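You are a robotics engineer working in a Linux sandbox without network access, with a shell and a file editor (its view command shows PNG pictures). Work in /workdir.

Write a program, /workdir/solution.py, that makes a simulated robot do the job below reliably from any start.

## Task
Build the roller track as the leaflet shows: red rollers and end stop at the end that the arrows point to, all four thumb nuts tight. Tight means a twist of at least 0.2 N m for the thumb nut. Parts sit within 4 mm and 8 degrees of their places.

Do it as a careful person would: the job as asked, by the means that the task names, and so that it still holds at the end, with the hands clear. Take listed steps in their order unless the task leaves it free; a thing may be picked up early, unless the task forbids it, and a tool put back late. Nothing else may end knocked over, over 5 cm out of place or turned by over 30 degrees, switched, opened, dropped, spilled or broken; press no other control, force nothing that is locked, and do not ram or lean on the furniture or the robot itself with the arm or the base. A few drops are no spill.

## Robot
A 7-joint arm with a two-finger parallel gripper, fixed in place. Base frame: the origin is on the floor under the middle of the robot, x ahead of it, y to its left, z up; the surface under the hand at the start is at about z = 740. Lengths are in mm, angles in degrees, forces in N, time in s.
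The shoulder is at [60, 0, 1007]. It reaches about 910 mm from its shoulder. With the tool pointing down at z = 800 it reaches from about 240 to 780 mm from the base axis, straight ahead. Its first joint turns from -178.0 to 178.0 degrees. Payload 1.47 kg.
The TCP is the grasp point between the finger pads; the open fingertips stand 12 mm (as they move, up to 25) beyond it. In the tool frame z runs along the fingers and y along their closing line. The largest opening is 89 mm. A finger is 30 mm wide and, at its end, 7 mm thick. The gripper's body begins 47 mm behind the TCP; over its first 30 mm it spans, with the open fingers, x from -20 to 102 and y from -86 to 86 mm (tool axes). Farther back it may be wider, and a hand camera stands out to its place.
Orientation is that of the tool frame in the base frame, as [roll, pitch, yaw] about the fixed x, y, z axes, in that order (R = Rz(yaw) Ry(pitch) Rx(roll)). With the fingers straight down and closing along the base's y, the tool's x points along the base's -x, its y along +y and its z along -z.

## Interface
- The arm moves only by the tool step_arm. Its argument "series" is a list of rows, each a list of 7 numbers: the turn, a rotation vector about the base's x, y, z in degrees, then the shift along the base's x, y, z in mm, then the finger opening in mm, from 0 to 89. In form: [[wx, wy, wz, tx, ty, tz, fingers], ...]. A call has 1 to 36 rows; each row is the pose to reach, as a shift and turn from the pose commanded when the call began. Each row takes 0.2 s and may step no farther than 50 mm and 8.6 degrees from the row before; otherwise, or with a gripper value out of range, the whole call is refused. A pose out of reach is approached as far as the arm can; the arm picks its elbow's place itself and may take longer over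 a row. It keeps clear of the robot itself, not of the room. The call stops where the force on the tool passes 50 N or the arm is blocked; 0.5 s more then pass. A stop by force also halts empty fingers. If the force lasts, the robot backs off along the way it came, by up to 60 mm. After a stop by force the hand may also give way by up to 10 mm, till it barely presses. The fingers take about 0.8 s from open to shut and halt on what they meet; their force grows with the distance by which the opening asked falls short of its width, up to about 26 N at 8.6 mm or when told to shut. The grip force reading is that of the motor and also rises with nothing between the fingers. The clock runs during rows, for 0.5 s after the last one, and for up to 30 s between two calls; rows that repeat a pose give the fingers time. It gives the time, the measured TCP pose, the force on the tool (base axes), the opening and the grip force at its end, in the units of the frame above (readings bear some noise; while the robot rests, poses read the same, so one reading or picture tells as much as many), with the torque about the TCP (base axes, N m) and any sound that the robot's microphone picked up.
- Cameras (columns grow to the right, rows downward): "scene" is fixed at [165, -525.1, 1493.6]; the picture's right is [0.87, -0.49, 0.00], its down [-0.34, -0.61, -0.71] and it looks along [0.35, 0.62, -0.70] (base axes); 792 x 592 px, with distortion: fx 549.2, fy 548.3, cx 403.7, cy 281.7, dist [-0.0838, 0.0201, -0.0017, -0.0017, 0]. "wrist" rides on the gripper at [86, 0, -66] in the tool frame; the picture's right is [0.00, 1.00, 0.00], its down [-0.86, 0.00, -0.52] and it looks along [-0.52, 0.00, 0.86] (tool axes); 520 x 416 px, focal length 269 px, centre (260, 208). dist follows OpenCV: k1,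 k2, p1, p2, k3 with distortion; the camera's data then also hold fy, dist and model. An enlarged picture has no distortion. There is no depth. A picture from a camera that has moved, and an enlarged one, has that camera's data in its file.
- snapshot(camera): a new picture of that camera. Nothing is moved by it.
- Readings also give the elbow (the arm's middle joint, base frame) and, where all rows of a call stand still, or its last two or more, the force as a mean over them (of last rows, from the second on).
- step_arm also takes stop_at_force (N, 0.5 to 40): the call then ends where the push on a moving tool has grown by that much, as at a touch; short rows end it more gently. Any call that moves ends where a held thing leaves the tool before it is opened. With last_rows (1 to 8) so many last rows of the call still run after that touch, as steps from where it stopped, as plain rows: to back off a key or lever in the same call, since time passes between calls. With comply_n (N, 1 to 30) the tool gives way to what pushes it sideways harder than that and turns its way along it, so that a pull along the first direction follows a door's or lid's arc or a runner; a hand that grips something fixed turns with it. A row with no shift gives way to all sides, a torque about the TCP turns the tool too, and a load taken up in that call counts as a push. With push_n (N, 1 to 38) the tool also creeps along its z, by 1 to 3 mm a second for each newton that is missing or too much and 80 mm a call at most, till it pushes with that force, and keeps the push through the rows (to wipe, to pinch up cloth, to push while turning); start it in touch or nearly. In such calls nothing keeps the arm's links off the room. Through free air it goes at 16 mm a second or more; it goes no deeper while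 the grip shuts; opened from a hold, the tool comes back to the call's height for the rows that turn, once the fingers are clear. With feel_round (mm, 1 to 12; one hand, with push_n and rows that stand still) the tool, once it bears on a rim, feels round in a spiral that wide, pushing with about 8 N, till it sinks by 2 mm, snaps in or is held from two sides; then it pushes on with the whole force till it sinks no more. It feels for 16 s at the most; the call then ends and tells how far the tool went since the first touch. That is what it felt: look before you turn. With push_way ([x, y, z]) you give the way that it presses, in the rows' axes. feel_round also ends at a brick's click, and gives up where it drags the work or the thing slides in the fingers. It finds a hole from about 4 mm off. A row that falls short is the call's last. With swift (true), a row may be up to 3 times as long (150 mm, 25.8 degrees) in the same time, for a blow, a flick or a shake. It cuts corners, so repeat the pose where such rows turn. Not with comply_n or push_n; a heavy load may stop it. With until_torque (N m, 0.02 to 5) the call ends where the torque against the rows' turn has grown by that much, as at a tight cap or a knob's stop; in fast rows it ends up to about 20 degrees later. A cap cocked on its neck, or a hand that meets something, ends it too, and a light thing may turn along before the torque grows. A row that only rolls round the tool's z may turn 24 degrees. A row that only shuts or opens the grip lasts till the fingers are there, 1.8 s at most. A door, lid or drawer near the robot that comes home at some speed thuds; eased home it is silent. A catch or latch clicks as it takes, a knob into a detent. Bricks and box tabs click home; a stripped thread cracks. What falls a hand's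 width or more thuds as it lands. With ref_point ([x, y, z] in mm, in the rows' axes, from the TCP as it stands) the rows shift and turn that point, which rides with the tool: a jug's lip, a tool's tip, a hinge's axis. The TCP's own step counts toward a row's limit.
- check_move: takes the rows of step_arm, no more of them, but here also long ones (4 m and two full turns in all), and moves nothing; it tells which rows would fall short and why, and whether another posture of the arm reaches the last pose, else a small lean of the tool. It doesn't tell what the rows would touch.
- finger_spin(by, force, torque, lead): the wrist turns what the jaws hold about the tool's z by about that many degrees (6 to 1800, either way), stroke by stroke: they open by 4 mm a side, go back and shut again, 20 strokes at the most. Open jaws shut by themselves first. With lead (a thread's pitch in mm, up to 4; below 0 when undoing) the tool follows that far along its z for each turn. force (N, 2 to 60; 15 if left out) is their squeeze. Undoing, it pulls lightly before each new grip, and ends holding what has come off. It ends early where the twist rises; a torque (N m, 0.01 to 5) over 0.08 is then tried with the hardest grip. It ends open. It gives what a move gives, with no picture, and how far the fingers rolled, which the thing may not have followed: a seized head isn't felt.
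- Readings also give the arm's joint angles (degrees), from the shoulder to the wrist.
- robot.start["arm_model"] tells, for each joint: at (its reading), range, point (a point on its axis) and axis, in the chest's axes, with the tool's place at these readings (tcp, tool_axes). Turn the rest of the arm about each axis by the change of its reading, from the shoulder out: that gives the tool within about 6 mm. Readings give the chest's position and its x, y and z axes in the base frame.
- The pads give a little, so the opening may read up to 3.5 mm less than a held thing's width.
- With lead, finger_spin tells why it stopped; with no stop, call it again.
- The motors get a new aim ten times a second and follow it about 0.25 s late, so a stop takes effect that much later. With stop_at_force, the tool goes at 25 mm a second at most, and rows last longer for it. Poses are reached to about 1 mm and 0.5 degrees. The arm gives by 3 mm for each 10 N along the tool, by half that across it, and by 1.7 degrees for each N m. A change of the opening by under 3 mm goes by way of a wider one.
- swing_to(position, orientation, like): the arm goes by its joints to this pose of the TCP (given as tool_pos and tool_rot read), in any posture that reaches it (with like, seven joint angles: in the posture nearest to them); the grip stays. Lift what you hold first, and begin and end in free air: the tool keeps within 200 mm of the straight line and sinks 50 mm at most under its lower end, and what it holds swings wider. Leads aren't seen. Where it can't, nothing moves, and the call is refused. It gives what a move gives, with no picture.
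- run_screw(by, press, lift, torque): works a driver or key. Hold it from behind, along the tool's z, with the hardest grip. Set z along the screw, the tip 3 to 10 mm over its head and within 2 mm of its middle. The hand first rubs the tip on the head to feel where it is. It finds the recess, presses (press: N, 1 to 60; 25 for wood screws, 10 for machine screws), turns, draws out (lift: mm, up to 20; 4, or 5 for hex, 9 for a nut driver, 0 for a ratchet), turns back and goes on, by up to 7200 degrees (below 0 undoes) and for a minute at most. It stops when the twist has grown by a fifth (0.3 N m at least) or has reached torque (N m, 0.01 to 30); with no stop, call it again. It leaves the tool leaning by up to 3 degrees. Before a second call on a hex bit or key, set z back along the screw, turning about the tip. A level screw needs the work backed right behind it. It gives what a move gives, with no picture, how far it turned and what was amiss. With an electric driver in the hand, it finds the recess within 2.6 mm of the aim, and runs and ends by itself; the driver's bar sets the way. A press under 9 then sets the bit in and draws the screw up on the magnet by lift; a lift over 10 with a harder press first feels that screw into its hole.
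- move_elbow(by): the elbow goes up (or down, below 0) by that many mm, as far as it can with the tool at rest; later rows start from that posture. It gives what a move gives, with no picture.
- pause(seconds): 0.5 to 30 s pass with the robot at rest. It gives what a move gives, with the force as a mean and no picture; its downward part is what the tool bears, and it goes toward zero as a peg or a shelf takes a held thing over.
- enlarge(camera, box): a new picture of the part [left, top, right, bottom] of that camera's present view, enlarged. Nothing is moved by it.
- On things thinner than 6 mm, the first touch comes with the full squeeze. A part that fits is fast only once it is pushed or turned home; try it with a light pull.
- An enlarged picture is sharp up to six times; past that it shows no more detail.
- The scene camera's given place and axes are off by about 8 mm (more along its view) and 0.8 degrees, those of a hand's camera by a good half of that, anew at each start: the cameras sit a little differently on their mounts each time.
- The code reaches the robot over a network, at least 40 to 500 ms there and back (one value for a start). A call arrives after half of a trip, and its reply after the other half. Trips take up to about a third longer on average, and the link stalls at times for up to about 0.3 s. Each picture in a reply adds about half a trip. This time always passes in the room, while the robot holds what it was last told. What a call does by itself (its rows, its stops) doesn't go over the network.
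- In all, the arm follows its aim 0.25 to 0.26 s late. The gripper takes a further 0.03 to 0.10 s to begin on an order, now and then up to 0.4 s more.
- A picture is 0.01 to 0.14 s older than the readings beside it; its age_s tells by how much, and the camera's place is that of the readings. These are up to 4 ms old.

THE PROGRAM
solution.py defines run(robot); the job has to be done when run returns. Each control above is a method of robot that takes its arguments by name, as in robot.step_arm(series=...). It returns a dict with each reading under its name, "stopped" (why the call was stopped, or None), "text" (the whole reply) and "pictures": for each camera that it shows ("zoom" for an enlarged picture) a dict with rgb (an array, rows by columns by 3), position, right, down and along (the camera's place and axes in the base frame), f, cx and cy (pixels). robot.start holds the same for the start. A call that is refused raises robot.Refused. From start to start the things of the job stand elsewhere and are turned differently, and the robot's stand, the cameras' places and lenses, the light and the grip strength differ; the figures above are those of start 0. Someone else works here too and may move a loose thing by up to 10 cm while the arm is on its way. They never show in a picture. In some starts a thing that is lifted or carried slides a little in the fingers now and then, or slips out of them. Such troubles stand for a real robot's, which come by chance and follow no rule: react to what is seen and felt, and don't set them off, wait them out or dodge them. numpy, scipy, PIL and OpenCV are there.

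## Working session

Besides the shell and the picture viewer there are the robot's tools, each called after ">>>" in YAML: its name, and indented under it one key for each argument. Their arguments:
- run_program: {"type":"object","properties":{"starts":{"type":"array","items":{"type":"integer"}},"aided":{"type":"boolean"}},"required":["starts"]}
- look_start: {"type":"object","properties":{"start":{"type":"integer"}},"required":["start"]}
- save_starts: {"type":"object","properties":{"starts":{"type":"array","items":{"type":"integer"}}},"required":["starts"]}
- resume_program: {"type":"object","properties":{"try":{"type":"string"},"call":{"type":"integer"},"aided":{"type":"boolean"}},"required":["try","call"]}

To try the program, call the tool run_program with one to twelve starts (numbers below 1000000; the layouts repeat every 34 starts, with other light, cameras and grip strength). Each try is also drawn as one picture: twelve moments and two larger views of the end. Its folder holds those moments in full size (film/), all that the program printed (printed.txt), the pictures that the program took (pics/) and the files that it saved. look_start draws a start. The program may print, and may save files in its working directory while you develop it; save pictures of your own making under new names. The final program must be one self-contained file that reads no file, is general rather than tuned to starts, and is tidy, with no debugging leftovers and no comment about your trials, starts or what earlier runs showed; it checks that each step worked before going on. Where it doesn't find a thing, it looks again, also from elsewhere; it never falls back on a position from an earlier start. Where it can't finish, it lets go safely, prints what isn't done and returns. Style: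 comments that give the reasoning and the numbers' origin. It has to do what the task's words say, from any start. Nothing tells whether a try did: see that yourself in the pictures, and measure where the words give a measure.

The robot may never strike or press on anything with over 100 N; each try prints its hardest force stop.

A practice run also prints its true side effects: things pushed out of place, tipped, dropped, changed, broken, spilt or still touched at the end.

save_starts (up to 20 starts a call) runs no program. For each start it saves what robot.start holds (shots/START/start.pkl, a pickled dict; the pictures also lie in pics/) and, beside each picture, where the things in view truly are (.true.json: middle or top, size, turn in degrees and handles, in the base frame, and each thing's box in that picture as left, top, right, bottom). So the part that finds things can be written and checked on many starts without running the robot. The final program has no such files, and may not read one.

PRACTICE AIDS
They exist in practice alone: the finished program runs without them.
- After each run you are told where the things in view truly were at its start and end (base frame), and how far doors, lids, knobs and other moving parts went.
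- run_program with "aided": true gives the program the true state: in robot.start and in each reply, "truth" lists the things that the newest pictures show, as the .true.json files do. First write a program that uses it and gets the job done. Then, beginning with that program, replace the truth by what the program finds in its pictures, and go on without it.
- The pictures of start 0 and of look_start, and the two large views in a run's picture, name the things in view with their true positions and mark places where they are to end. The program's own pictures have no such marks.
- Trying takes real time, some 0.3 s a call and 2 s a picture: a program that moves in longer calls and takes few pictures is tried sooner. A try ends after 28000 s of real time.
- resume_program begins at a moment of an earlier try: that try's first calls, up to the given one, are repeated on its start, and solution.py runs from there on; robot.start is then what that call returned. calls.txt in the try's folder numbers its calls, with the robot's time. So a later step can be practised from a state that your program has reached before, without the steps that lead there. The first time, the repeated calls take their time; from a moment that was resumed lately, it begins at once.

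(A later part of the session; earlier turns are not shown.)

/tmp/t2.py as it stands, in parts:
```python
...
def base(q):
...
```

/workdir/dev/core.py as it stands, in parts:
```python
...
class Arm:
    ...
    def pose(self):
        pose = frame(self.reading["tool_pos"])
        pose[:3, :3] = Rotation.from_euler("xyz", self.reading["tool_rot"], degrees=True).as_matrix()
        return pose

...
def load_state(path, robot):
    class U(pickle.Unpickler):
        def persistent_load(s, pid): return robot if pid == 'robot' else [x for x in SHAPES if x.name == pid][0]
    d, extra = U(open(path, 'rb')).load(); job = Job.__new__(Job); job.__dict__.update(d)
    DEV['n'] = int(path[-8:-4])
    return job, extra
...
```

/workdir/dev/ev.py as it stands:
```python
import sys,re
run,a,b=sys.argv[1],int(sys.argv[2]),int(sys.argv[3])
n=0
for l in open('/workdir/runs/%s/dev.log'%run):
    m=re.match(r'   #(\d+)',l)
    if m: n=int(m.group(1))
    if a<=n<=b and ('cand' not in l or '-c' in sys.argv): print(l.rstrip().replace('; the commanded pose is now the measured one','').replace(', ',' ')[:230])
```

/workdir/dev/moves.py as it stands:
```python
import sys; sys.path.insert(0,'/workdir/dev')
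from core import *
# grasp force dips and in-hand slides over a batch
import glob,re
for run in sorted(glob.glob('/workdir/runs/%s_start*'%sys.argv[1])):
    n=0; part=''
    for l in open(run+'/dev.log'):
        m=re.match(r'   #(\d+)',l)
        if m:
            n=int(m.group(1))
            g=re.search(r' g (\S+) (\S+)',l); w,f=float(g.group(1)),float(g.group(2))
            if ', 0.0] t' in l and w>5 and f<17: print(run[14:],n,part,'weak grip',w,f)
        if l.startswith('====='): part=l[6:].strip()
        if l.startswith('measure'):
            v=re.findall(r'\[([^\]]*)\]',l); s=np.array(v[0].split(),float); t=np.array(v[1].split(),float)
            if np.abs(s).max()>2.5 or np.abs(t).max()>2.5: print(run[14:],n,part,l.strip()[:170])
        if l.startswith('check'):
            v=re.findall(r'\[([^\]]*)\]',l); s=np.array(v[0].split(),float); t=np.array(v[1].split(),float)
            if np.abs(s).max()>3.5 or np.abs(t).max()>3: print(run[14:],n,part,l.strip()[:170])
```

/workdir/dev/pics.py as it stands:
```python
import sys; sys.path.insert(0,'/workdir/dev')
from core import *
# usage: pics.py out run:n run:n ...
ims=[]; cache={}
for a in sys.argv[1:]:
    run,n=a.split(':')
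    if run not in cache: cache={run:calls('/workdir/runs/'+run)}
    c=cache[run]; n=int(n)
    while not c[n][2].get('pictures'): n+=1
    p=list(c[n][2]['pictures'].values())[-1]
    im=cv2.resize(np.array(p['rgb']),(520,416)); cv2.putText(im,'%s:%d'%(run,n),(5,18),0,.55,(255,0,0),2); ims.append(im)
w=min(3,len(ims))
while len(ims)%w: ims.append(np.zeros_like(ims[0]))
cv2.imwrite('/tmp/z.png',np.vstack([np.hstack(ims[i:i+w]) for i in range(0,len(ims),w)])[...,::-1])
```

>>> run_program:
  starts: [34,36,37,38,41,47,49,50,51,52,53,44]
  aided: true

```text
start 34: the program ran to its end; ended at 963 s after 496 calls; force stops 0; side effects: none; picture: runs/013_start34/film.png
truly, at the start (base frame, mm): track base middle [612.0, 96.0, 772.0], turned -87.0 degrees; notched rail middle [565.0, 324.0, 755.0], turned 2.0 degrees; guide bar middle [589.0, 420.0, 753.0], turned -1.0 degrees; notched rail middle [550.0, 369.0, 755.0], turned 0.0 degrees; guide bar middle [551.0, 488.0, 753.0], turned -1.0 degrees; plain roller middle [424.0, -263.0, 759.0], turned 15.0 degrees; plain roller middle [465.0, -252.0, 759.0], turned 15.0 degrees; plain roller middle [546.0, -231.0, 759.0], turned 15.0 degrees; plain roller middle [587.0, -220.0, 759.0], turned 15.0 degrees; plain roller middle [668.0, -199.0, 759.0], turned 15.0 degrees; plain roller middle [708.0, -188.0, 759.0], turned 15.0 degrees; brake roller middle [505.0, -242.0, 759.0], turned 15.0 degrees; brake roller middle [627.0, -210.0, 759.0], turned 15.0 degrees; end stop middle [385.0, -31.0, 750.0], turned -176.0 degrees; sensor bridge middle [458.0, -55.0, 765.0], turned 29.0 degrees; tray sensor middle [497.0, 264.0, 755.0], turned -83.0 degrees
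truly, at the end (base frame, mm): track base middle [612.0, 95.0, 772.0], turned -88.0 degrees; notched rail middle [660.0, 97.0, 765.0], turned -88.0 degrees; guide bar middle [660.0, 97.0, 793.0], turned -88.0 degrees; notched rail middle [566.0, 93.0, 765.0], turned -88.0 degrees; guide bar middle [566.0, 93.0, 793.0], turned -88.0 degrees; plain roller middle [606.0, 214.0, 771.0], turned 92.0 degrees; plain roller middle [609.0, 181.0, 771.0], turned -88.0 degrees; plain roller middle [610.0, 146.0, 771.0], turned 92.0 degrees; plain roller middle [611.0, 112.0, 771.0], turned 92.0 degrees; plain roller middle [613.0, 78.0, 771.0], turned 92.0 degrees; plain roller middle [615.0, 44.0, 771.0], turned 92.0 degrees; brake roller middle [617.0, -24.0, 771.0], turned 92.0 degrees; brake roller middle [616.0, 10.0, 771.0], turned 92.0 degrees; end stop middle [619.0, -54.0, 806.0], turned 93.0 degrees; sensor bridge middle [607.0, 243.0, 821.0], turned 93.0 degrees; tray sensor middle [608.0, 243.0, 850.0], turned -96.0 degrees

start 36: the program ran to its end; ended at 1037 s after 661 calls; force stops 0; side effects: none; picture: runs/013_start36/film.png
truly, at the start (base frame, mm): track base middle [676.0, 18.0, 772.0], turned -89.0 degrees; notched rail middle [582.0, 235.0, 755.0], turned -2.0 degrees; guide bar middle [600.0, 368.0, 753.0], turned 0.0 degrees; notched rail middle [662.0, 306.0, 755.0], turned 8.0 degrees; guide bar middle [647.0, 427.0, 753.0], turned 4.0 degrees; plain roller middle [459.0, -227.0, 759.0], turned -11.0 degrees; plain roller middle [500.0, -235.0, 759.0], turned -11.0 degrees; plain roller middle [582.0, -252.0, 759.0], turned -11.0 degrees; plain roller middle [623.0, -260.0, 759.0], turned -11.0 degrees; plain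 roller middle [706.0, -276.0, 759.0], turned -11.0 degrees; plain roller middle [747.0, -285.0, 759.0], turned -11.0 degrees; brake roller middle [541.0, -243.0, 759.0], turned -11.0 degrees; brake roller middle [664.0, -268.0, 759.0], turned -11.0 degrees; end stop middle [435.0, -39.0, 750.0], turned -10.0 degrees; sensor bridge middle [533.0, -77.0, 765.0], turned 28.0 degrees; tray sensor middle [493.0, 8.0, 755.0], turned -89.0 degrees
truly, at the end (base frame, mm): track base middle [676.0, 18.0, 772.0], turned -89.0 degrees; notched rail middle [724.0, 20.0, 765.0], turned -89.0 degrees; guide bar middle [723.0, 20.0, 793.0], turned -89.0 degrees; notched rail middle [630.0, 18.0, 765.0], turned -89.0 degrees; guide bar middle [630.0, 18.0, 793.0], turned -89.0 degrees; plain roller middle [674.0, 138.0, 771.0], turned -89.0 degrees; plain roller middle [675.0, 103.0, 771.0], turned 91.0 degrees; plain roller middle [676.0, 70.0, 771.0], turned 91.0 degrees; plain roller middle [676.0, 36.0, 771.0], turned 91.0 degrees; plain roller middle [676.0, 2.0, 771.0], turned 91.0 degrees; plain roller middle [677.0, -32.0, 771.0], turned 91.0 degrees; brake roller middle [679.0, -100.0, 771.0], turned 91.0 degrees; brake roller middle [678.0, -66.0, 771.0], turned 91.0 degrees; end stop middle [435.0, -39.0, 750.0], turned -10.0 degrees; sensor bridge middle [674.0, 168.0, 821.0], turned -89.0 degrees; tray sensor middle [494.0, 7.0, 755.0], turned -89.0 degrees

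start 37: the program ran to its end; ended at 824 s after 472 calls; force stops 0; side effects: none; picture: runs/013_start37/film.png
truly, at the start (base frame, mm): track base middle [649.0, 136.0, 772.0], turned 100.0 degrees; notched rail middle [397.0, 323.0, 755.0], turned -90.0 degrees; guide bar middle [588.0, 422.0, 753.0], turned -4.0 degrees; notched rail middle [624.0, 359.0, 755.0], turned -4.0 degrees; guide bar middle [640.0, 505.0, 753.0], turned -1.0 degrees; plain roller middle [463.0, -204.0, 759.0], turned 9.0 degrees; plain roller middle [504.0, -197.0, 759.0], turned 9.0 degrees; plain roller middle [587.0, -183.0, 759.0], turned 9.0 degrees; plain roller middle [628.0, -177.0, 759.0], turned 9.0 degrees; plain roller middle [711.0, -163.0, 759.0], turned 9.0 degrees; plain roller middle [753.0, -157.0, 759.0], turned 9.0 degrees; brake roller middle [546.0, -190.0, 759.0], turned 9.0 degrees; brake roller middle [670.0, -170.0, 759.0], turned 9.0 degrees; end stop middle [433.0, 17.0, 750.0], turned 175.0 degrees; sensor bridge middle [482.0, 16.0, 765.0], turned -1.0 degrees; tray sensor middle [489.0, 115.0, 755.0], turned -147.0 degrees
truly, at the end (base frame, mm): track base middle [649.0, 136.0, 772.0], turned 100.0 degrees; notched rail middle [695.0, 143.0, 765.0], turned -80.0 degrees; guide bar middle [695.0, 143.0, 793.0], turned -80.0 degrees; notched rail middle [603.0, 128.0, 765.0], turned -80.0 degrees; guide bar middle [603.0, 127.0, 793.0], turned -80.0 degrees; plain roller middle [668.0, 18.0, 771.0], turned -80.0 degrees; plain roller middle [663.0, 51.0, 771.0], turned 100.0 degrees; plain roller middle [658.0, 85.0, 771.0], turned 100.0 degrees; plain roller middle [651.0, 118.0, 771.0], turned 100.0 degrees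; plain roller middle [646.0, 152.0, 771.0], turned 100.0 degrees; plain roller middle [641.0, 186.0, 771.0], turned 100.0 degrees; brake roller middle [629.0, 253.0, 771.0], turned 100.0 degrees; brake roller middle [634.0, 219.0, 771.0], turned 100.0 degrees; end stop middle [624.0, 281.0, 806.0], turned -81.0 degrees; sensor bridge middle [674.0, -11.0, 821.0], turned -80.0 degrees; tray sensor middle [674.0, -11.0, 850.0], turned -166.0 degrees

start 38: the program ran to its end; ended at 961 s after 546 calls; force stops 0; side effects: none; picture: runs/013_start38/film.png
truly, at the start (base frame, mm): track base middle [674.0, -41.0, 772.0], turned -87.0 degrees; notched rail middle [591.0, 177.0, 755.0], turned 0.0 degrees; guide bar middle [603.0, 260.0, 753.0], turned -3.0 degrees; notched rail middle [681.0, 214.0, 755.0], turned 0.0 degrees; guide bar middle [606.0, 332.0, 753.0], turned -2.0 degrees; plain roller middle [448.0, -396.0, 759.0], turned 15.0 degrees; plain roller middle [488.0, -385.0, 759.0], turned 15.0 degrees; plain roller middle [569.0, -363.0, 759.0], turned 15.0 degrees; plain roller middle [610.0, -352.0, 759.0], turned 15.0 degrees; plain roller middle [691.0, -330.0, 759.0], turned 15.0 degrees; plain roller middle [732.0, -319.0, 759.0], turned 15.0 degrees; brake roller middle [529.0, -374.0, 759.0], turned 15.0 degrees; brake roller middle [650.0, -341.0, 759.0], turned 15.0 degrees; end stop middle [427.0, -94.0, 750.0], turned -8.0 degrees; sensor bridge middle [515.0, -186.0, 765.0], turned 22.0 degrees; tray sensor middle [533.0, 135.0, 755.0], turned 23.0 degrees
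truly, at the end (base frame, mm): track base middle [672.0, -40.0, 772.0], turned -87.0 degrees; notched rail middle [719.0, -37.0, 765.0], turned -87.0 degrees; guide bar middle [719.0, -38.0, 793.0], turned -87.0 degrees; notched rail middle [625.0, -42.0, 765.0], turned -87.0 degrees; guide bar middle [624.0, -43.0, 793.0], turned -87.0 degrees; plain roller middle [665.0, 79.0, 771.0], turned -87.0 degrees; plain roller middle [666.0, 45.0, 771.0], turned 93.0 degrees; plain roller middle [669.0, 11.0, 771.0], turned 93.0 degrees; plain roller middle [670.0, -22.0, 771.0], turned 93.0 degrees; plain roller middle [672.0, -57.0, 771.0], turned 93.0 degrees; plain roller middle [674.0, -90.0, 771.0], turned 93.0 degrees; brake roller middle [678.0, -159.0, 771.0], turned 93.0 degrees; brake roller middle [676.0, -125.0, 771.0], turned 93.0 degrees; end stop middle [681.0, -189.0, 806.0], turned -87.0 degrees; sensor bridge middle [664.0, 108.0, 821.0], turned 93.0 degrees; tray sensor middle [665.0, 108.0, 850.0], turned 11.0 degrees

start 41: the program ran to its end; ended at 861 s after 481 calls; force stops 0; side effects: none; picture: runs/013_start41/film.png
truly, at the start (base frame, mm): track base middle [573.0, -24.0, 772.0], turned -92.0 degrees; notched rail middle [513.0, 216.0, 755.0], turned 0.0 degrees; guide bar middle [597.0, 318.0, 753.0], turned -2.0 degrees; notched rail middle [534.0, 260.0, 755.0], turned 0.0 degrees; guide bar middle [625.0, 369.0, 753.0], turned -4.0 degrees; plain roller middle [428.0, -333.0, 759.0], turned 8.0 degrees; plain roller middle [469.0, -327.0, 759.0], turned 8.0 degrees; plain roller middle [553.0, -315.0, 759.0], turned 8.0 degrees; plain roller middle [594.0, -309.0, 759.0], turned 8.0 degrees; plain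 roller middle [677.0, -297.0, 759.0], turned 8.0 degrees; plain roller middle [719.0, -291.0, 759.0], turned 8.0 degrees; brake roller middle [511.0, -321.0, 759.0], turned 8.0 degrees; brake roller middle [636.0, -303.0, 759.0], turned 8.0 degrees; end stop middle [443.0, -12.0, 750.0], turned 10.0 degrees; sensor bridge middle [452.0, -147.0, 765.0], turned 7.0 degrees; tray sensor middle [380.0, -119.0, 755.0], turned 70.0 degrees
truly, at the end (base frame, mm): track base middle [572.0, -24.0, 772.0], turned -92.0 degrees; notched rail middle [618.0, -25.0, 765.0], turned -92.0 degrees; guide bar middle [618.0, -24.0, 793.0], turned -92.0 degrees; notched rail middle [524.0, -21.0, 765.0], turned -92.0 degrees; guide bar middle [525.0, -21.0, 793.0], turned -92.0 degrees; plain roller middle [574.0, 96.0, 771.0], turned -92.0 degrees; plain roller middle [575.0, 62.0, 771.0], turned 88.0 degrees; plain roller middle [572.0, 28.0, 771.0], turned 88.0 degrees; plain roller middle [571.0, -6.0, 771.0], turned 88.0 degrees; plain roller middle [571.0, -40.0, 771.0], turned 88.0 degrees; plain roller middle [570.0, -74.0, 771.0], turned 88.0 degrees; brake roller middle [567.0, -142.0, 771.0], turned 88.0 degrees; brake roller middle [569.0, -109.0, 771.0], turned 88.0 degrees; end stop middle [568.0, -171.0, 806.0], turned -91.0 degrees; sensor bridge middle [576.0, 126.0, 821.0], turned -92.0 degrees; tray sensor middle [576.0, 126.0, 850.0], turned 98.0 degrees

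start 47: the program ran to its end; ended at 1035 s after 490 calls; force stops 0; side effects: none; picture: runs/013_start47/film.png
truly, at the start (base frame, mm): track base middle [678.0, 50.0, 772.0], turned -87.0 degrees; notched rail middle [604.0, 275.0, 755.0], turned -2.0 degrees; guide bar middle [570.0, 368.0, 753.0], turned 180.0 degrees; notched rail middle [600.0, 319.0, 755.0], turned 0.0 degrees; guide bar middle [585.0, 440.0, 753.0], turned -3.0 degrees; plain roller middle [468.0, -313.0, 759.0], turned 15.0 degrees; plain roller middle [509.0, -303.0, 759.0], turned 15.0 degrees; plain roller middle [590.0, -281.0, 759.0], turned 15.0 degrees; plain roller middle [631.0, -270.0, 759.0], turned 15.0 degrees; plain roller middle [712.0, -249.0, 759.0], turned 15.0 degrees; plain roller middle [753.0, -238.0, 759.0], turned 15.0 degrees; brake roller middle [550.0, -292.0, 759.0], turned 15.0 degrees; brake roller middle [671.0, -260.0, 759.0], turned 15.0 degrees; end stop middle [444.0, -69.0, 750.0], turned -19.0 degrees; sensor bridge middle [536.0, -45.0, 765.0], turned 174.0 degrees; tray sensor middle [423.0, 21.0, 755.0], turned -66.0 degrees
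truly, at the end (base frame, mm): track base middle [677.0, 50.0, 772.0], turned -87.0 degrees; notched rail middle [725.0, 53.0, 765.0], turned -87.0 degrees; guide bar middle [725.0, 52.0, 793.0], turned 93.0 degrees; notched rail middle [630.0, 48.0, 765.0], turned -87.0 degrees; guide bar middle [631.0, 47.0, 793.0], turned -87.0 degrees; plain roller middle [671.0, 169.0, 771.0], turned -87.0 degrees; plain roller middle [673.0, 135.0, 771.0], turned 93.0 degrees; plain roller middle [676.0, 101.0, 771.0], turned 93.0 degrees; plain roller middle [677.0, 67.0, 771.0], turned 93.0 degrees; plain roller middle [679.0, 34.0, 771.0], turned 93.0 degrees; plain roller middle [682.0, -1.0, 771.0], turned 93.0 degrees; brake roller middle [684.0, -69.0, 771.0], turned 93.0 degrees; brake roller middle [682.0, -35.0, 771.0], turned 93.0 degrees; end stop middle [687.0, -98.0, 806.0], turned 93.0 degrees; sensor bridge middle [671.0, 198.0, 821.0], turned 93.0 degrees; tray sensor middle [671.0, 199.0, 850.0], turned -49.0 degrees

start 49: the program ran to its end; ended at 828 s after 492 calls; force stops 0; side effects: none; picture: runs/013_start49/film.png
truly, at the start (base frame, mm): track base middle [653.0, -28.0, 772.0], turned 89.0 degrees; notched rail middle [550.0, 170.0, 755.0], turned 0.0 degrees; guide bar middle [550.0, 268.0, 753.0], turned 0.0 degrees; notched rail middle [549.0, 219.0, 755.0], turned -5.0 degrees; guide bar middle [517.0, 336.0, 753.0], turned 1.0 degrees; plain roller middle [439.0, -348.0, 759.0], turned 0.0 degrees; plain roller middle [481.0, -348.0, 759.0], turned 0.0 degrees; plain roller middle [565.0, -348.0, 759.0], turned 0.0 degrees; plain roller middle [607.0, -348.0, 759.0], turned 0.0 degrees; plain roller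 middle [691.0, -348.0, 759.0], turned 0.0 degrees; plain roller middle [733.0, -349.0, 759.0], turned 0.0 degrees; brake roller middle [523.0, -348.0, 759.0], turned 0.0 degrees; brake roller middle [649.0, -348.0, 759.0], turned 0.0 degrees; end stop middle [378.0, -215.0, 750.0], turned -7.0 degrees; sensor bridge middle [482.0, -136.0, 765.0], turned -157.0 degrees; tray sensor middle [537.0, 102.0, 755.0], turned -63.0 degrees
truly, at the end (base frame, mm): track base middle [652.0, -28.0, 772.0], turned 89.0 degrees; notched rail middle [700.0, -29.0, 765.0], turned -91.0 degrees; guide bar middle [700.0, -29.0, 793.0], turned -91.0 degrees; notched rail middle [606.0, -28.0, 765.0], turned -91.0 degrees; guide bar middle [605.0, -28.0, 793.0], turned -91.0 degrees; plain roller middle [651.0, -148.0, 771.0], turned -91.0 degrees; plain roller middle [651.0, -114.0, 771.0], turned 89.0 degrees; plain roller middle [651.0, -80.0, 771.0], turned 89.0 degrees; plain roller middle [651.0, -46.0, 771.0], turned 89.0 degrees; plain roller middle [653.0, -11.0, 771.0], turned 89.0 degrees; plain roller middle [653.0, 22.0, 771.0], turned 89.0 degrees; brake roller middle [654.0, 91.0, 771.0], turned 89.0 degrees; brake roller middle [655.0, 56.0, 771.0], turned 89.0 degrees; end stop middle [655.0, 120.0, 806.0], turned 89.0 degrees; sensor bridge middle [651.0, -177.0, 821.0], turned 89.0 degrees; tray sensor middle [651.0, -177.0, 850.0], turned -93.0 degrees

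start 50: the program ran to its end; ended at 773 s after 461 calls; force stops 0; side effects: none; picture: runs/013_start50/film.png
truly, at the start (base frame, mm): track base middle [600.0, -79.0, 772.0], turned -91.0 degrees; notched rail middle [541.0, 128.0, 755.0], turned 0.0 degrees; guide bar middle [593.0, 225.0, 753.0], turned 0.0 degrees; notched rail middle [592.0, 166.0, 755.0], turned 0.0 degrees; guide bar middle [596.0, 273.0, 753.0], turned -1.0 degrees; plain roller middle [477.0, -422.0, 759.0], turned 6.0 degrees; plain roller middle [519.0, -418.0, 759.0], turned 6.0 degrees; plain roller middle [603.0, -409.0, 759.0], turned 6.0 degrees; plain roller middle [644.0, -405.0, 759.0], turned 6.0 degrees; plain roller middle [728.0, -396.0, 759.0], turned 6.0 degrees; plain roller middle [770.0, -391.0, 759.0], turned 6.0 degrees; brake roller middle [561.0, -413.0, 759.0], turned 6.0 degrees; brake roller middle [686.0, -400.0, 759.0], turned 6.0 degrees; end stop middle [406.0, -381.0, 750.0], turned 176.0 degrees; sensor bridge middle [441.0, -251.0, 765.0], turned 79.0 degrees; tray sensor middle [433.0, -188.0, 755.0], turned 87.0 degrees
truly, at the end (base frame, mm): track base middle [601.0, -79.0, 772.0], turned -91.0 degrees; notched rail middle [648.0, -79.0, 765.0], turned -91.0 degrees; guide bar middle [648.0, -79.0, 793.0], turned -91.0 degrees; notched rail middle [553.0, -78.0, 765.0], turned -91.0 degrees; guide bar middle [554.0, -79.0, 793.0], turned -91.0 degrees; plain roller middle [602.0, 40.0, 771.0], turned 89.0 degrees; plain roller middle [602.0, 7.0, 771.0], turned 89.0 degrees; plain roller middle [602.0, -28.0, 771.0], turned 89.0 degrees; plain roller middle [600.0, -61.0, 771.0], turned 89.0 degrees; plain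 roller middle [601.0, -96.0, 771.0], turned 89.0 degrees; plain roller middle [601.0, -129.0, 771.0], turned 90.0 degrees; brake roller middle [600.0, -198.0, 771.0], turned 89.0 degrees; brake roller middle [600.0, -164.0, 771.0], turned 89.0 degrees; end stop middle [406.0, -381.0, 750.0], turned 176.0 degrees; sensor bridge middle [441.0, -251.0, 765.0], turned 79.0 degrees; tray sensor middle [433.0, -188.0, 755.0], turned 87.0 degrees

start 51: the program ran to its end; ended at 1106 s after 661 calls; force stops 0; side effects: none; picture: runs/013_start51/film.png
truly, at the start (base frame, mm): track base middle [618.0, -31.0, 772.0], turned -90.0 degrees; notched rail middle [550.0, 170.0, 755.0], turned 0.0 degrees; guide bar middle [554.0, 278.0, 753.0], turned 179.0 degrees; notched rail middle [559.0, 213.0, 755.0], turned -2.0 degrees; guide bar middle [549.0, 340.0, 753.0], turned -2.0 degrees; plain roller middle [470.0, -360.0, 759.0], turned -9.0 degrees; plain roller middle [511.0, -366.0, 759.0], turned -9.0 degrees; plain roller middle [594.0, -379.0, 759.0], turned -9.0 degrees; plain roller middle [636.0, -386.0, 759.0], turned -9.0 degrees; plain roller middle [719.0, -399.0, 759.0], turned -9.0 degrees; plain roller middle [760.0, -405.0, 759.0], turned -9.0 degrees; brake roller middle [553.0, -373.0, 759.0], turned -9.0 degrees; brake roller middle [677.0, -392.0, 759.0], turned -9.0 degrees; end stop middle [382.0, -205.0, 750.0], turned 2.0 degrees; sensor bridge middle [441.0, -126.0, 765.0], turned -7.0 degrees; tray sensor middle [356.0, 127.0, 755.0], turned -99.0 degrees
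truly, at the end (base frame, mm): track base middle [617.0, -31.0, 772.0], turned -90.0 degrees; notched rail middle [664.0, -31.0, 765.0], turned -90.0 degrees; guide bar middle [664.0, -30.0, 793.0], turned 89.0 degrees; notched rail middle [570.0, -31.0, 765.0], turned -90.0 degrees; guide bar middle [571.0, -30.0, 793.0], turned -90.0 degrees; plain roller middle [617.0, 88.0, 771.0], turned -90.0 degrees; plain roller middle [617.0, 54.0, 771.0], turned 90.0 degrees; plain roller middle [617.0, 21.0, 771.0], turned 90.0 degrees; plain roller middle [616.0, -13.0, 771.0], turned 90.0 degrees; plain roller middle [616.0, -48.0, 771.0], turned 90.0 degrees; plain roller middle [617.0, -82.0, 771.0], turned 90.0 degrees; brake roller middle [616.0, -150.0, 771.0], turned 90.0 degrees; brake roller middle [617.0, -116.0, 771.0], turned 90.0 degrees; end stop middle [616.0, -179.0, 806.0], turned 90.0 degrees; sensor bridge middle [619.0, 118.0, 821.0], turned -90.0 degrees; tray sensor middle [619.0, 118.0, 850.0], turned -114.0 degrees

start 52: the program ran to its end; ended at 954 s after 569 calls; force stops 0; side effects: none; picture: runs/013_start52/film.png
truly, at the start (base frame, mm): track base middle [614.0, 33.0, 772.0], turned -87.0 degrees; notched rail middle [572.0, 264.0, 755.0], turned -6.0 degrees; guide bar middle [565.0, 413.0, 753.0], turned 1.0 degrees; notched rail middle [559.0, 319.0, 755.0], turned 0.0 degrees; guide bar middle [524.0, 467.0, 753.0], turned -177.0 degrees; plain roller middle [491.0, -304.0, 759.0], turned 10.0 degrees; plain roller middle [532.0, -297.0, 759.0], turned 10.0 degrees; plain roller middle [615.0, -283.0, 759.0], turned 10.0 degrees; plain roller middle [657.0, -276.0, 759.0], turned 10.0 degrees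; plain roller middle [739.0, -262.0, 759.0], turned 10.0 degrees; plain roller middle [781.0, -255.0, 759.0], turned 10.0 degrees; brake roller middle [574.0, -290.0, 759.0], turned 10.0 degrees; brake roller middle [698.0, -269.0, 759.0], turned 10.0 degrees; end stop middle [364.0, -89.0, 750.0], turned -18.0 degrees; sensor bridge middle [444.0, -94.0, 765.0], turned 168.0 degrees; tray sensor middle [501.0, 104.0, 755.0], turned -91.0 degrees
truly, at the end (base frame, mm): track base middle [614.0, 34.0, 772.0], turned -87.0 degrees; notched rail middle [661.0, 36.0, 765.0], turned -87.0 degrees; guide bar middle [661.0, 36.0, 793.0], turned -87.0 degrees; notched rail middle [567.0, 32.0, 765.0], turned -87.0 degrees; guide bar middle [568.0, 32.0, 793.0], turned 93.0 degrees; plain roller middle [609.0, 153.0, 771.0], turned -87.0 degrees; plain roller middle [609.0, 119.0, 771.0], turned 93.0 degrees; plain roller middle [612.0, 85.0, 771.0], turned 93.0 degrees; plain roller middle [612.0, 51.0, 771.0], turned 93.0 degrees; plain roller middle [615.0, 17.0, 771.0], turned 93.0 degrees; plain roller middle [616.0, -18.0, 771.0], turned 93.0 degrees; brake roller middle [620.0, -85.0, 771.0], turned 93.0 degrees; brake roller middle [618.0, -51.0, 771.0], turned 93.0 degrees; end stop middle [622.0, -114.0, 806.0], turned 93.0 degrees; sensor bridge middle [607.0, 182.0, 821.0], turned 93.0 degrees; tray sensor middle [608.0, 182.0, 850.0], turned -89.0 degrees

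start 53: the program ran to its end; ended at 780 s after 405 calls; force stops 0; side effects: none; picture: runs/013_start53/film.png
truly, at the start (base frame, mm): track base middle [548.0, 51.0, 772.0], turned -89.0 degrees; notched rail middle [494.0, 273.0, 755.0], turned -2.0 degrees; guide bar middle [578.0, 391.0, 753.0], turned 1.0 degrees; notched rail middle [532.0, 333.0, 755.0], turned 2.0 degrees; guide bar middle [529.0, 458.0, 753.0], turned -176.0 degrees; plain roller middle [345.0, -296.0, 759.0], turned 5.0 degrees; plain roller middle [387.0, -293.0, 759.0], turned 5.0 degrees; plain roller middle [471.0, -286.0, 759.0], turned 5.0 degrees; plain roller middle [513.0, -282.0, 759.0], turned 5.0 degrees; plain roller middle [596.0, -275.0, 759.0], turned 5.0 degrees; plain roller middle [638.0, -272.0, 759.0], turned 5.0 degrees; brake roller middle [429.0, -289.0, 759.0], turned 5.0 degrees; brake roller middle [555.0, -279.0, 759.0], turned 5.0 degrees; end stop middle [369.0, -76.0, 750.0], turned -24.0 degrees; sensor bridge middle [382.0, 30.0, 765.0], turned -88.0 degrees; tray sensor middle [679.0, -44.0, 755.0], turned 74.0 degrees
truly, at the end (base frame, mm): track base middle [548.0, 51.0, 772.0], turned -89.0 degrees; notched rail middle [596.0, 51.0, 765.0], turned -89.0 degrees; guide bar middle [596.0, 51.0, 793.0], turned -89.0 degrees; notched rail middle [501.0, 49.0, 765.0], turned -89.0 degrees; guide bar middle [501.0, 50.0, 793.0], turned 91.0 degrees; plain roller middle [548.0, 170.0, 771.0], turned 91.0 degrees; plain roller middle [547.0, 136.0, 771.0], turned -89.0 degrees; plain roller middle [548.0, 101.0, 771.0], turned 91.0 degrees; plain roller middle [547.0, 68.0, 771.0], turned 91.0 degrees; plain roller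 middle [549.0, 33.0, 771.0], turned 91.0 degrees; plain roller middle [549.0, -1.0, 771.0], turned 91.0 degrees; brake roller middle [551.0, -69.0, 771.0], turned 91.0 degrees; brake roller middle [550.0, -35.0, 771.0], turned 91.0 degrees; end stop middle [369.0, -76.0, 750.0], turned -24.0 degrees; sensor bridge middle [382.0, 30.0, 765.0], turned -88.0 degrees; tray sensor middle [679.0, -44.0, 755.0], turned 74.0 degrees

start 44: the program ran to its end; ended at 956 s after 514 calls; force stops 0; side effects: none; picture: runs/013_start44/film.png
truly, at the start (base frame, mm): track base middle [650.0, -50.0, 772.0], turned -90.0 degrees; notched rail middle [600.0, 170.0, 755.0], turned 0.0 degrees; guide bar middle [656.0, 260.0, 753.0], turned -3.0 degrees; notched rail middle [597.0, 215.0, 755.0], turned -1.0 degrees; guide bar middle [581.0, 321.0, 753.0], turned -7.0 degrees; plain roller middle [454.0, -308.0, 759.0], turned 1.0 degrees; plain roller middle [496.0, -307.0, 759.0], turned 1.0 degrees; plain roller middle [580.0, -306.0, 759.0], turned 1.0 degrees; plain roller middle [622.0, -305.0, 759.0], turned 1.0 degrees; plain roller middle [706.0, -304.0, 759.0], turned 1.0 degrees; plain roller middle [748.0, -303.0, 759.0], turned 1.0 degrees; brake roller middle [538.0, -306.0, 759.0], turned 1.0 degrees; brake roller middle [664.0, -304.0, 759.0], turned 1.0 degrees; end stop middle [419.0, -152.0, 750.0], turned -1.0 degrees; sensor bridge middle [516.0, -149.0, 765.0], turned -32.0 degrees; tray sensor middle [763.0, -16.0, 755.0], turned 58.0 degrees
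truly, at the end (base frame, mm): track base middle [650.0, -50.0, 772.0], turned -90.0 degrees; notched rail middle [697.0, -50.0, 765.0], turned -90.0 degrees; guide bar middle [604.0, -51.0, 793.0], turned -90.0 degrees; notched rail middle [604.0, -50.0, 765.0], turned -90.0 degrees; guide bar middle [697.0, -50.0, 793.0], turned -90.0 degrees; plain roller middle [649.0, 70.0, 771.0], turned -90.0 degrees; plain roller middle [650.0, 36.0, 771.0], turned 90.0 degrees; plain roller middle [650.0, 2.0, 771.0], turned 90.0 degrees; plain roller middle [650.0, -32.0, 771.0], turned 90.0 degrees; plain roller middle [650.0, -66.0, 771.0], turned 90.0 degrees; plain roller middle [649.0, -101.0, 771.0], turned 90.0 degrees; brake roller middle [650.0, -169.0, 771.0], turned 90.0 degrees; brake roller middle [651.0, -135.0, 771.0], turned 90.0 degrees; end stop middle [419.0, -152.0, 750.0], turned -1.0 degrees; sensor bridge middle [650.0, 98.0, 821.0], turned -90.0 degrees; tray sensor middle [651.0, 97.0, 850.0], turned 73.0 degrees
```

```bash
cd /workdir; cat > dev/tr.sh <<'E'
for d in /workdir/runs/$1_start*; do echo "--- ${d##*start}"; awk '/^=====/{p=$0} /^TROUBLE/{c[p]++; print substr(p,7) " -> " substr($0,9)} /left the tool|sound/{print "      " $1, $2, "t", $(index($0,"swing")?4:11), substr($0, index($0," g "), 90)} /Error/{print}' $d/dev.log | cut -c1-160 | head -${2:-9}; done
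E
bash dev/tr.sh 013; python3 dev/moves.py 013 | cut -c5-190 | head -50
```

```text
--- 34
--- 36
17 tray sensor 445 -> the tray sensor does not go in
17 tray sensor 499 -> the tray sensor does not go in
17 tray sensor 553 -> the tray sensor does not go in
17 tray sensor 607 -> the tray sensor does not go in
--- 37
--- 38
16 sensor bridge 411 -> the sensor bridge does not go in
--- 41
--- 44
17 tray sensor 459 -> no part found
17 tray sensor 459 -> no part found
17 tray sensor 459 -> no part found
17 tray sensor 459 -> no part found
--- 47
--- 49
15 thumb nut 367 -> no grasp on the thumb nut
15 thumb nut 378 -> no grasp on the thumb nut
--- 50
      #245 swing t 351.90  g 0.00 21.10 stopped: the held thing left the tool; the commanded pose is now the measure
12 thumb nut 236 -> stopped on the way
13 thumb nut 300 -> the thumb nut is not where it was
      #324 swing t 513.90  g 0.00 22.90 stopped: the held thing left the tool; the commanded pose is now the measure
13 thumb nut 315 -> stopped on the way
14 thumb nut 379 -> no part found
15 thumb nut 434 -> no grasp on the thumb nut
15 thumb nut 443 -> no grasp on the thumb nut
15 thumb nut 452 -> no grasp on the thumb nut
--- 51
      #210 swing t 314.50  g 0.00 22.40 heard: thud stopped: the held thing left the tool; the commanded pose is now
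10 guide bar 200 -> stopped on the way
18 end stop 472 -> the end stop does not go in
18 end stop 526 -> the end stop does not go in
18 end stop 580 -> the end stop does not go in
--- 52
17 tray sensor 444 -> the tray sensor does not go in
--- 53
15 thumb nut 367 -> no grasp on the thumb nut
15 thumb nut 378 -> no grasp on the thumb nut
15 thumb nut 387 -> no grasp on the thumb nut
15 thumb nut 396 -> no grasp on the thumb nut
start36 454 17 tray sensor 445 measure (0.69 0.39 1.00) slid [-0.66  0.15 -0.96] [-0.   -2.77 -0.  ] base 0.80 [-0.25  0.33 -0.57] 0.02 err [ -1.3   0.5  -1.  -15.2]
start38 94 4 red roller 92 check red roller 0.56 1.00 1.00 moved [-3.85 -1.81  0.18] [ 0.   -0.    0.21] err [-0.9 -0.7  0.4  0. ]
start44 136 5 plain roller 134 check plain roller 0.49 1.00 1.00 moved [-0.49  2.49  0.09] [ 0.   -0.    5.84] err [ 0.9 -0.5  0.  -0.3]
start49 48 1 notched rail 38 measure (0.77 1.00 0.77) slid [-0.91  0.33 -2.77] [-0.06  0.12  0.15] base 0.71 [0.24 0.53 0.13] 0.05 err [-0.4 -0.2  0.2  0.5]
start51 464 17 tray sensor 455 measure (0.67 0.61 1.00) slid [-0.54 -0.03 -1.96] [-0.   -3.82 -0.  ] base 0.81 [-0.28 -0.14 -0.53] 0.04 err [-1.4  0.5 -1.9 24.6]
start51 479 18 end stop 472 weak grip 24.1 15.5
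start51 481 18 end stop 472 measure (0.82 0.37 1.00) slid [ 0.42 -0.01 -6.29] [-0.   -1.42  0.25] base 0.81 [ 0.37  0.14 -0.45] -0.11 err [-1.   0.3 -1.9 -0.2]
start52 464 17 tray sensor 444 measure (0.68 0.33 1.00) slid [-0.41 -0.01 -0.97] [ 0.   -2.69  0.  ] base 0.81 [ 0.14 -0.13 -0.27] 0.01 err [ -0.8  -0.   -1.3 -14.3]
```

```bash
cd /workdir && for d in runs/013_start*; do echo "${d##*start}: $(grep -E '^(thread|run down|twist)' $d/dev.log | awk '/^thread/{printf "| %s %s ",$3,$4} /^run/{printf "%d(%d) ",$3,$5-$4} /^twist/{printf "%s%s ",$2,substr($3,1,1)}') grip $(grep '^twist' $d/dev.log | tail -1 | awk '{print $NF}')"; done
```

```text
34: | True 0.00 2008(280) 0.27T | True 0.00 2012(280) 0.27T | True 0.00 2021(280) 0.27F 0.27T | True 0.00 2012(280) 0.27T  grip 28.20
36: | True 0.00 2021(280) 0.27T | True 0.00 2007(280) 0.27T | True 0.00 2006(280) 0.27T | True 0.00 2008(280) 0.27T  grip 28.40
37: | True 0.00 2022(280) 0.27T | True 0.00 2028(280) 0.27T | True 0.00 2003(280) 0.27T | True 0.00 2013(280) 0.27T  grip 27.80
38: | True 0.00 2087(280) 0.27T | True 0.00 2089(280) 0.27T | True 0.00 2003(280) 0.27T | True 0.00 2091(280) 0.27T  grip 27.80
41: | True 0.00 2003(280) 0.27F 0.27T | True 0.00 2091(280) 0.27T | True 0.00 2003(280) 0.27T | True 0.10 2009(280) 0.27T  grip 27.70
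44: | True 0.00 2011(280) 0.27T | True 0.00 2030(280) 0.27T | True 0.00 2028(280) 0.27T | True 0.00 2022(280) 0.27F 0.27T  grip 27.90
47: | True 0.00 2022(280) 0.27T | True 0.00 2020(280) 0.27T | True 0.00 2023(280) 0.27T | True 0.00 2010(280) 0.27T  grip 28.30
49: | True 0.00 2038(280) 0.27T | True 0.00 2011(280) 0.27T | True 0.00 2003(280) 0.27T | True 0.00 2014(280) 0.27T  grip 27.90
50: | True 0.00 2001(280) 0.27T | True 0.00 2023(280) 0.27T | True 0.00 2005(280) 0.27T  grip 27.80
51: | True 0.00 2002(280) 0.27F 0.27T | True 0.00 2131(280) 0.27T | True 0.00 2008(280) 0.27T | True 0.00 2011(280) 0.27T  grip 27.90
52: | True 0.00 2017(280) 0.27T | True 0.00 2010(280) 0.27T | True 0.00 2038(280) 0.27T | True 0.00 2044(280) 0.27F 0.27T  grip 21.90
53: | True 0.00 2005(280) 0.27T | True 0.00 2009(280) 0.27T | True 0.00 2000(280) 0.27T  grip 28.20
```

```bash
cd /workdir && python3 dev/ev.py 013_start38 419 466 | grep -v '#' | cut -c1-190 | head -14; echo; python3 dev/ev.py 013_start51 477 492 | cut -c1-190; grep 'cand end' runs/013_start44/dev.log | head -4; python3 - <<'E'
import sys; sys.path.insert(0,'/workdir/dev')
from core import *
for run,n in (('013_start49',367),('013_start53',367),('013_start50',434)):
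    job,_=load_state('runs/%s/state_%04d.pkl'%(run,n),None)
    print(run,[(p.shape.name,p.pose[:2,3].round()) for p in job.loose], job.base[:2,3])
E
python3 dev/pics.py 013_start49:368 013_start53:368 013_start50:246 013_start50:325 013_start51:211 013_start44:461
```

```text
measure (0.59 0.50 1.00) slid [-0.    0.06  0.4 ] [-0.03  0.32 -0.1 ] base 0.82 [-0.81 -0.35  0.73] -0.00 err [ 0.  -0.6  0.6 -0.4]
measure (0.61 0.50 1.00) slid [-0.07 -0.02 -0.06] [0.01 0.11 0.05] base 0.83 [-0.18 -0.25  0.59] 0.04 err [-0.2 -0.1  0.5 -0.4]
lower 7.74 [0.8 -0.2 -0.2] [-0.03 0.1 -0.01] [ 0.95  0.6  -7.75]
travel 80 0 [662.88 108.15 880.92] 2.91
measure (0.58 0.48 1.00) slid [0.07 0.03 0.08] [-0.   -0.11 -0.07] base 0.82 [-0.08  0.18  0.54] -0.00 err [-0.7 -0.3  0.7 -0.5]
measure (0.59 0.50 1.00) slid [ 0.03 -0.03  0.  ] [ 0.02 -0.02  0.03] base 0.82 [-0.06 -0.2   0.59] 0.02 err [-0.7 -0.6  0.4 -0.4]
lower 7.53 [1.8 -1.0 -0.9] [0.02 0.04 0.05] [ 1.1   0.31 -7.53]
travel 80 0 [662.76 108.25 880.84] 2.96
measure (0.58 0.50 1.00) slid [-0.01  0.04  0.01] [-0.02  0.01 -0.06] base 0.82 [0.1  0.03 0.43] -0.01 err [-0.8 -0.   0.6 -0.5]
measure (0.61 0.50 1.00) slid [ 0.02 -0.04  0.03] [ 0.02 -0.04  0.04] base 0.82 [-0.16  0.02  0.53] -0.00 err [-0.8  0.   0.8 -0.4]
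lower 7.62 [2.8 0.1 -0.1] [-0.03 0.08 0.03] [ 1.16  0.57 -7.63]
travel 80 0 [662.79 108.31 880.8 ] 2.98
measure (0.58 0.48 1.00) slid [ 0.01  0.03 -0.05] [-0.01  0.02  0.02] base 0.82 [0.33 0.08 0.55] 0.01 err [-0.5 -0.6  0.2 -0.4]
measure (0.60 0.50 1.00) slid [-0.08 -0.01 -0.11] [0.01 0.17 0.05] base 0.82 [-0.21 -0.15  0.72] 0.00 err [-0.4 -0.1  0.6 -0.3]

   #477 step_ [-0.0 -0.0 -0.0 0.1 0.0 -22.2 36.0] t 870.60 [382.5 -205.1 769.5] [179.8 0.1 -88.4] F [0.4 -0.6 -0.8] g 35.60 0.10
   #478 step_ [0.0 0.0 0.0 0.0 0.0 0.0 0.0] t 871.80 [382.4 -205.0 769.3] [179.8 0.1 -88.4] F [0.2 -0.2 -0.3] g 24.10 27.50
   #479 step_ [-0.0 0.0 0.0 0.0 0.0 16.0 0.0] t 872.90 [382.7 -204.0 786.4] [179.9 0.1 -88.4] F [0.4 -0.1 -0.2] g 24.10 15.50
travel 80 0 [ 616.21 -177.85  849.4 ] -0.29
   #480 step_ [-0.0 0.0 0.0 0.0 0.0 65.1 0.0] t 874.10 [381.6 -205.6 851.1] [179.9 0.1 -88.4] F [-0.9 0.5 -0.1] g 24.10 28.00
   #481 swing  t 876.60 [616.4 -177.6 849.0] [179.9 0.1 -0.5] F [0.1 0.2 0.2] g 24.10 27.60
measure (0.82 0.37 1.00) slid [ 0.42 -0.01 -6.29] [-0.   -1.42  0.25] base 0.81 [ 0.37  0.14 -0.45] -0.11 err [-1.   0.3 -1.9 -0.2]
   #483 step_ [-0.0 -1.4 -0.4 -0.6 -0.4 -3.3 0.0] t 878.30 [615.9 -178.7 846.9] [179.7 -1.4 -0.5] F [-1.2 -0.7 -0.3] g 24.10 27.40
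measure (0.83 0.38 1.00) slid [-0.26  0.04  0.47] [-0.01  0.35 -0.03] base 0.81 [ 0.19  0.19 -0.48] 0.02 err [-0.5 -0.1 -1.6 -0.2]
   #485 step_ [-0.0 0.4 0.0 0.2 -0.1 -0.5 0.0] t 880.10 [616.0 -178.5 845.4] [180.0 -1.0 -0.5] F [0.6 -0.2 -0.2] g 24.10 27.70
   #486 step_ [0.0 0.0 0.0 0.0 0.0 -18.0 0.0] t 882.00 [615.5 -178.5 837.4] [180.0 -1.1 -0.5] F [-0.1 -0.1 0.6] g 24.10 27.60 stopped in row 6: the force
lower 6.75 [-0.1 -0.1 0.6] [0.0 -0.03 0.0] [-0.18  0.16 -6.76]
   #487 step_ [0.0 0.0 -0.0 0.0 0.0 9.2 0.0] t 883.10 [615.9 -178.5 846.9] [180.0 -1.0 -0.5] F [0.9 0.0 -0.3] g 24.10 27.90
travel 80 0 [ 615.79 -178.37  855.23] -0.61
   #488 step_ [0.0 0.0 -0.0 0.0 0.0 8.8 0.0] t 883.90 [615.6 -177.6 855.7] [180.0 -1.0 -0.5] F [-0.1 0.2 0.0] g 24.10 27.90
   #489 swing  t 884.70 [615.7 -177.7 855.7] [180.0 -1.0 -0.5] F [0.1 0.2 0.1] g 24.10 27.50
measure (0.82 0.37 1.00) slid [-0.16  0.03  0.32] [-0.01  0.28 -0.06] base 0.82 [ 0.32 -0.08 -0.32] 0.02 err [ 0.2  0.3 -1.1 -0.3]
   #491 step_ [-0.0 0.3 0.1 -0.0 -0.3 -9.7 0.0] t 886.60 [615.7 -179.0 845.8] [179.6 -0.7 -0.5] F [0.2 0.7 0.1] g 24.10 27.90
measure (0.83 0.38 1.00) slid [-0.09 -0.    0.15] [-0.01  0.09 -0.01] base 0.83 [-0.34 -0.13 -0.4 ] 0.07 err [ 0.1  0.3 -1.  -0.3]
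  cand end stop [ 419.7  -151.69  739.77] 0.74 0.54 [ 0.7  0.3 -0.4  0.7]
  cand end stop [ 390.98 -529.37  740.  ] 0.06 0.00 [ -28.  -377.4   -0.2   -3. ]
  cand end stop [385.71 524.45 740.  ] 0.01 0.00 [-33.3 676.4  -0.1  25. ]
  cand end stop [ 403.09 -569.99  740.  ] 0.23 0.00 [ -15.9 -418.    -0.1  -43.6]
013_start49 [('thumb nut', array([ 640., -595.])), ('end stop', array([ 377., -216.])), ('sensor bridge', array([ 481., -138.])), ('tray sensor', array([536., 100.]))] [651.66 -28.24]
013_start53 [('thumb nut', array([ 587., -491.])), ('end stop', array([369., -77.])), ('sensor bridge', array([382.,  30.])), ('tray sensor', array([679., -44.]))] [547.67  50.22]
013_start50 [('thumb nut', array([ 638., -645.])), ('sensor bridge', array([ 441., -251.])), ('end stop', array([ 407., -381.])), ('tray sensor', array([ 433., -188.]))] [600.81 -78.41]
```

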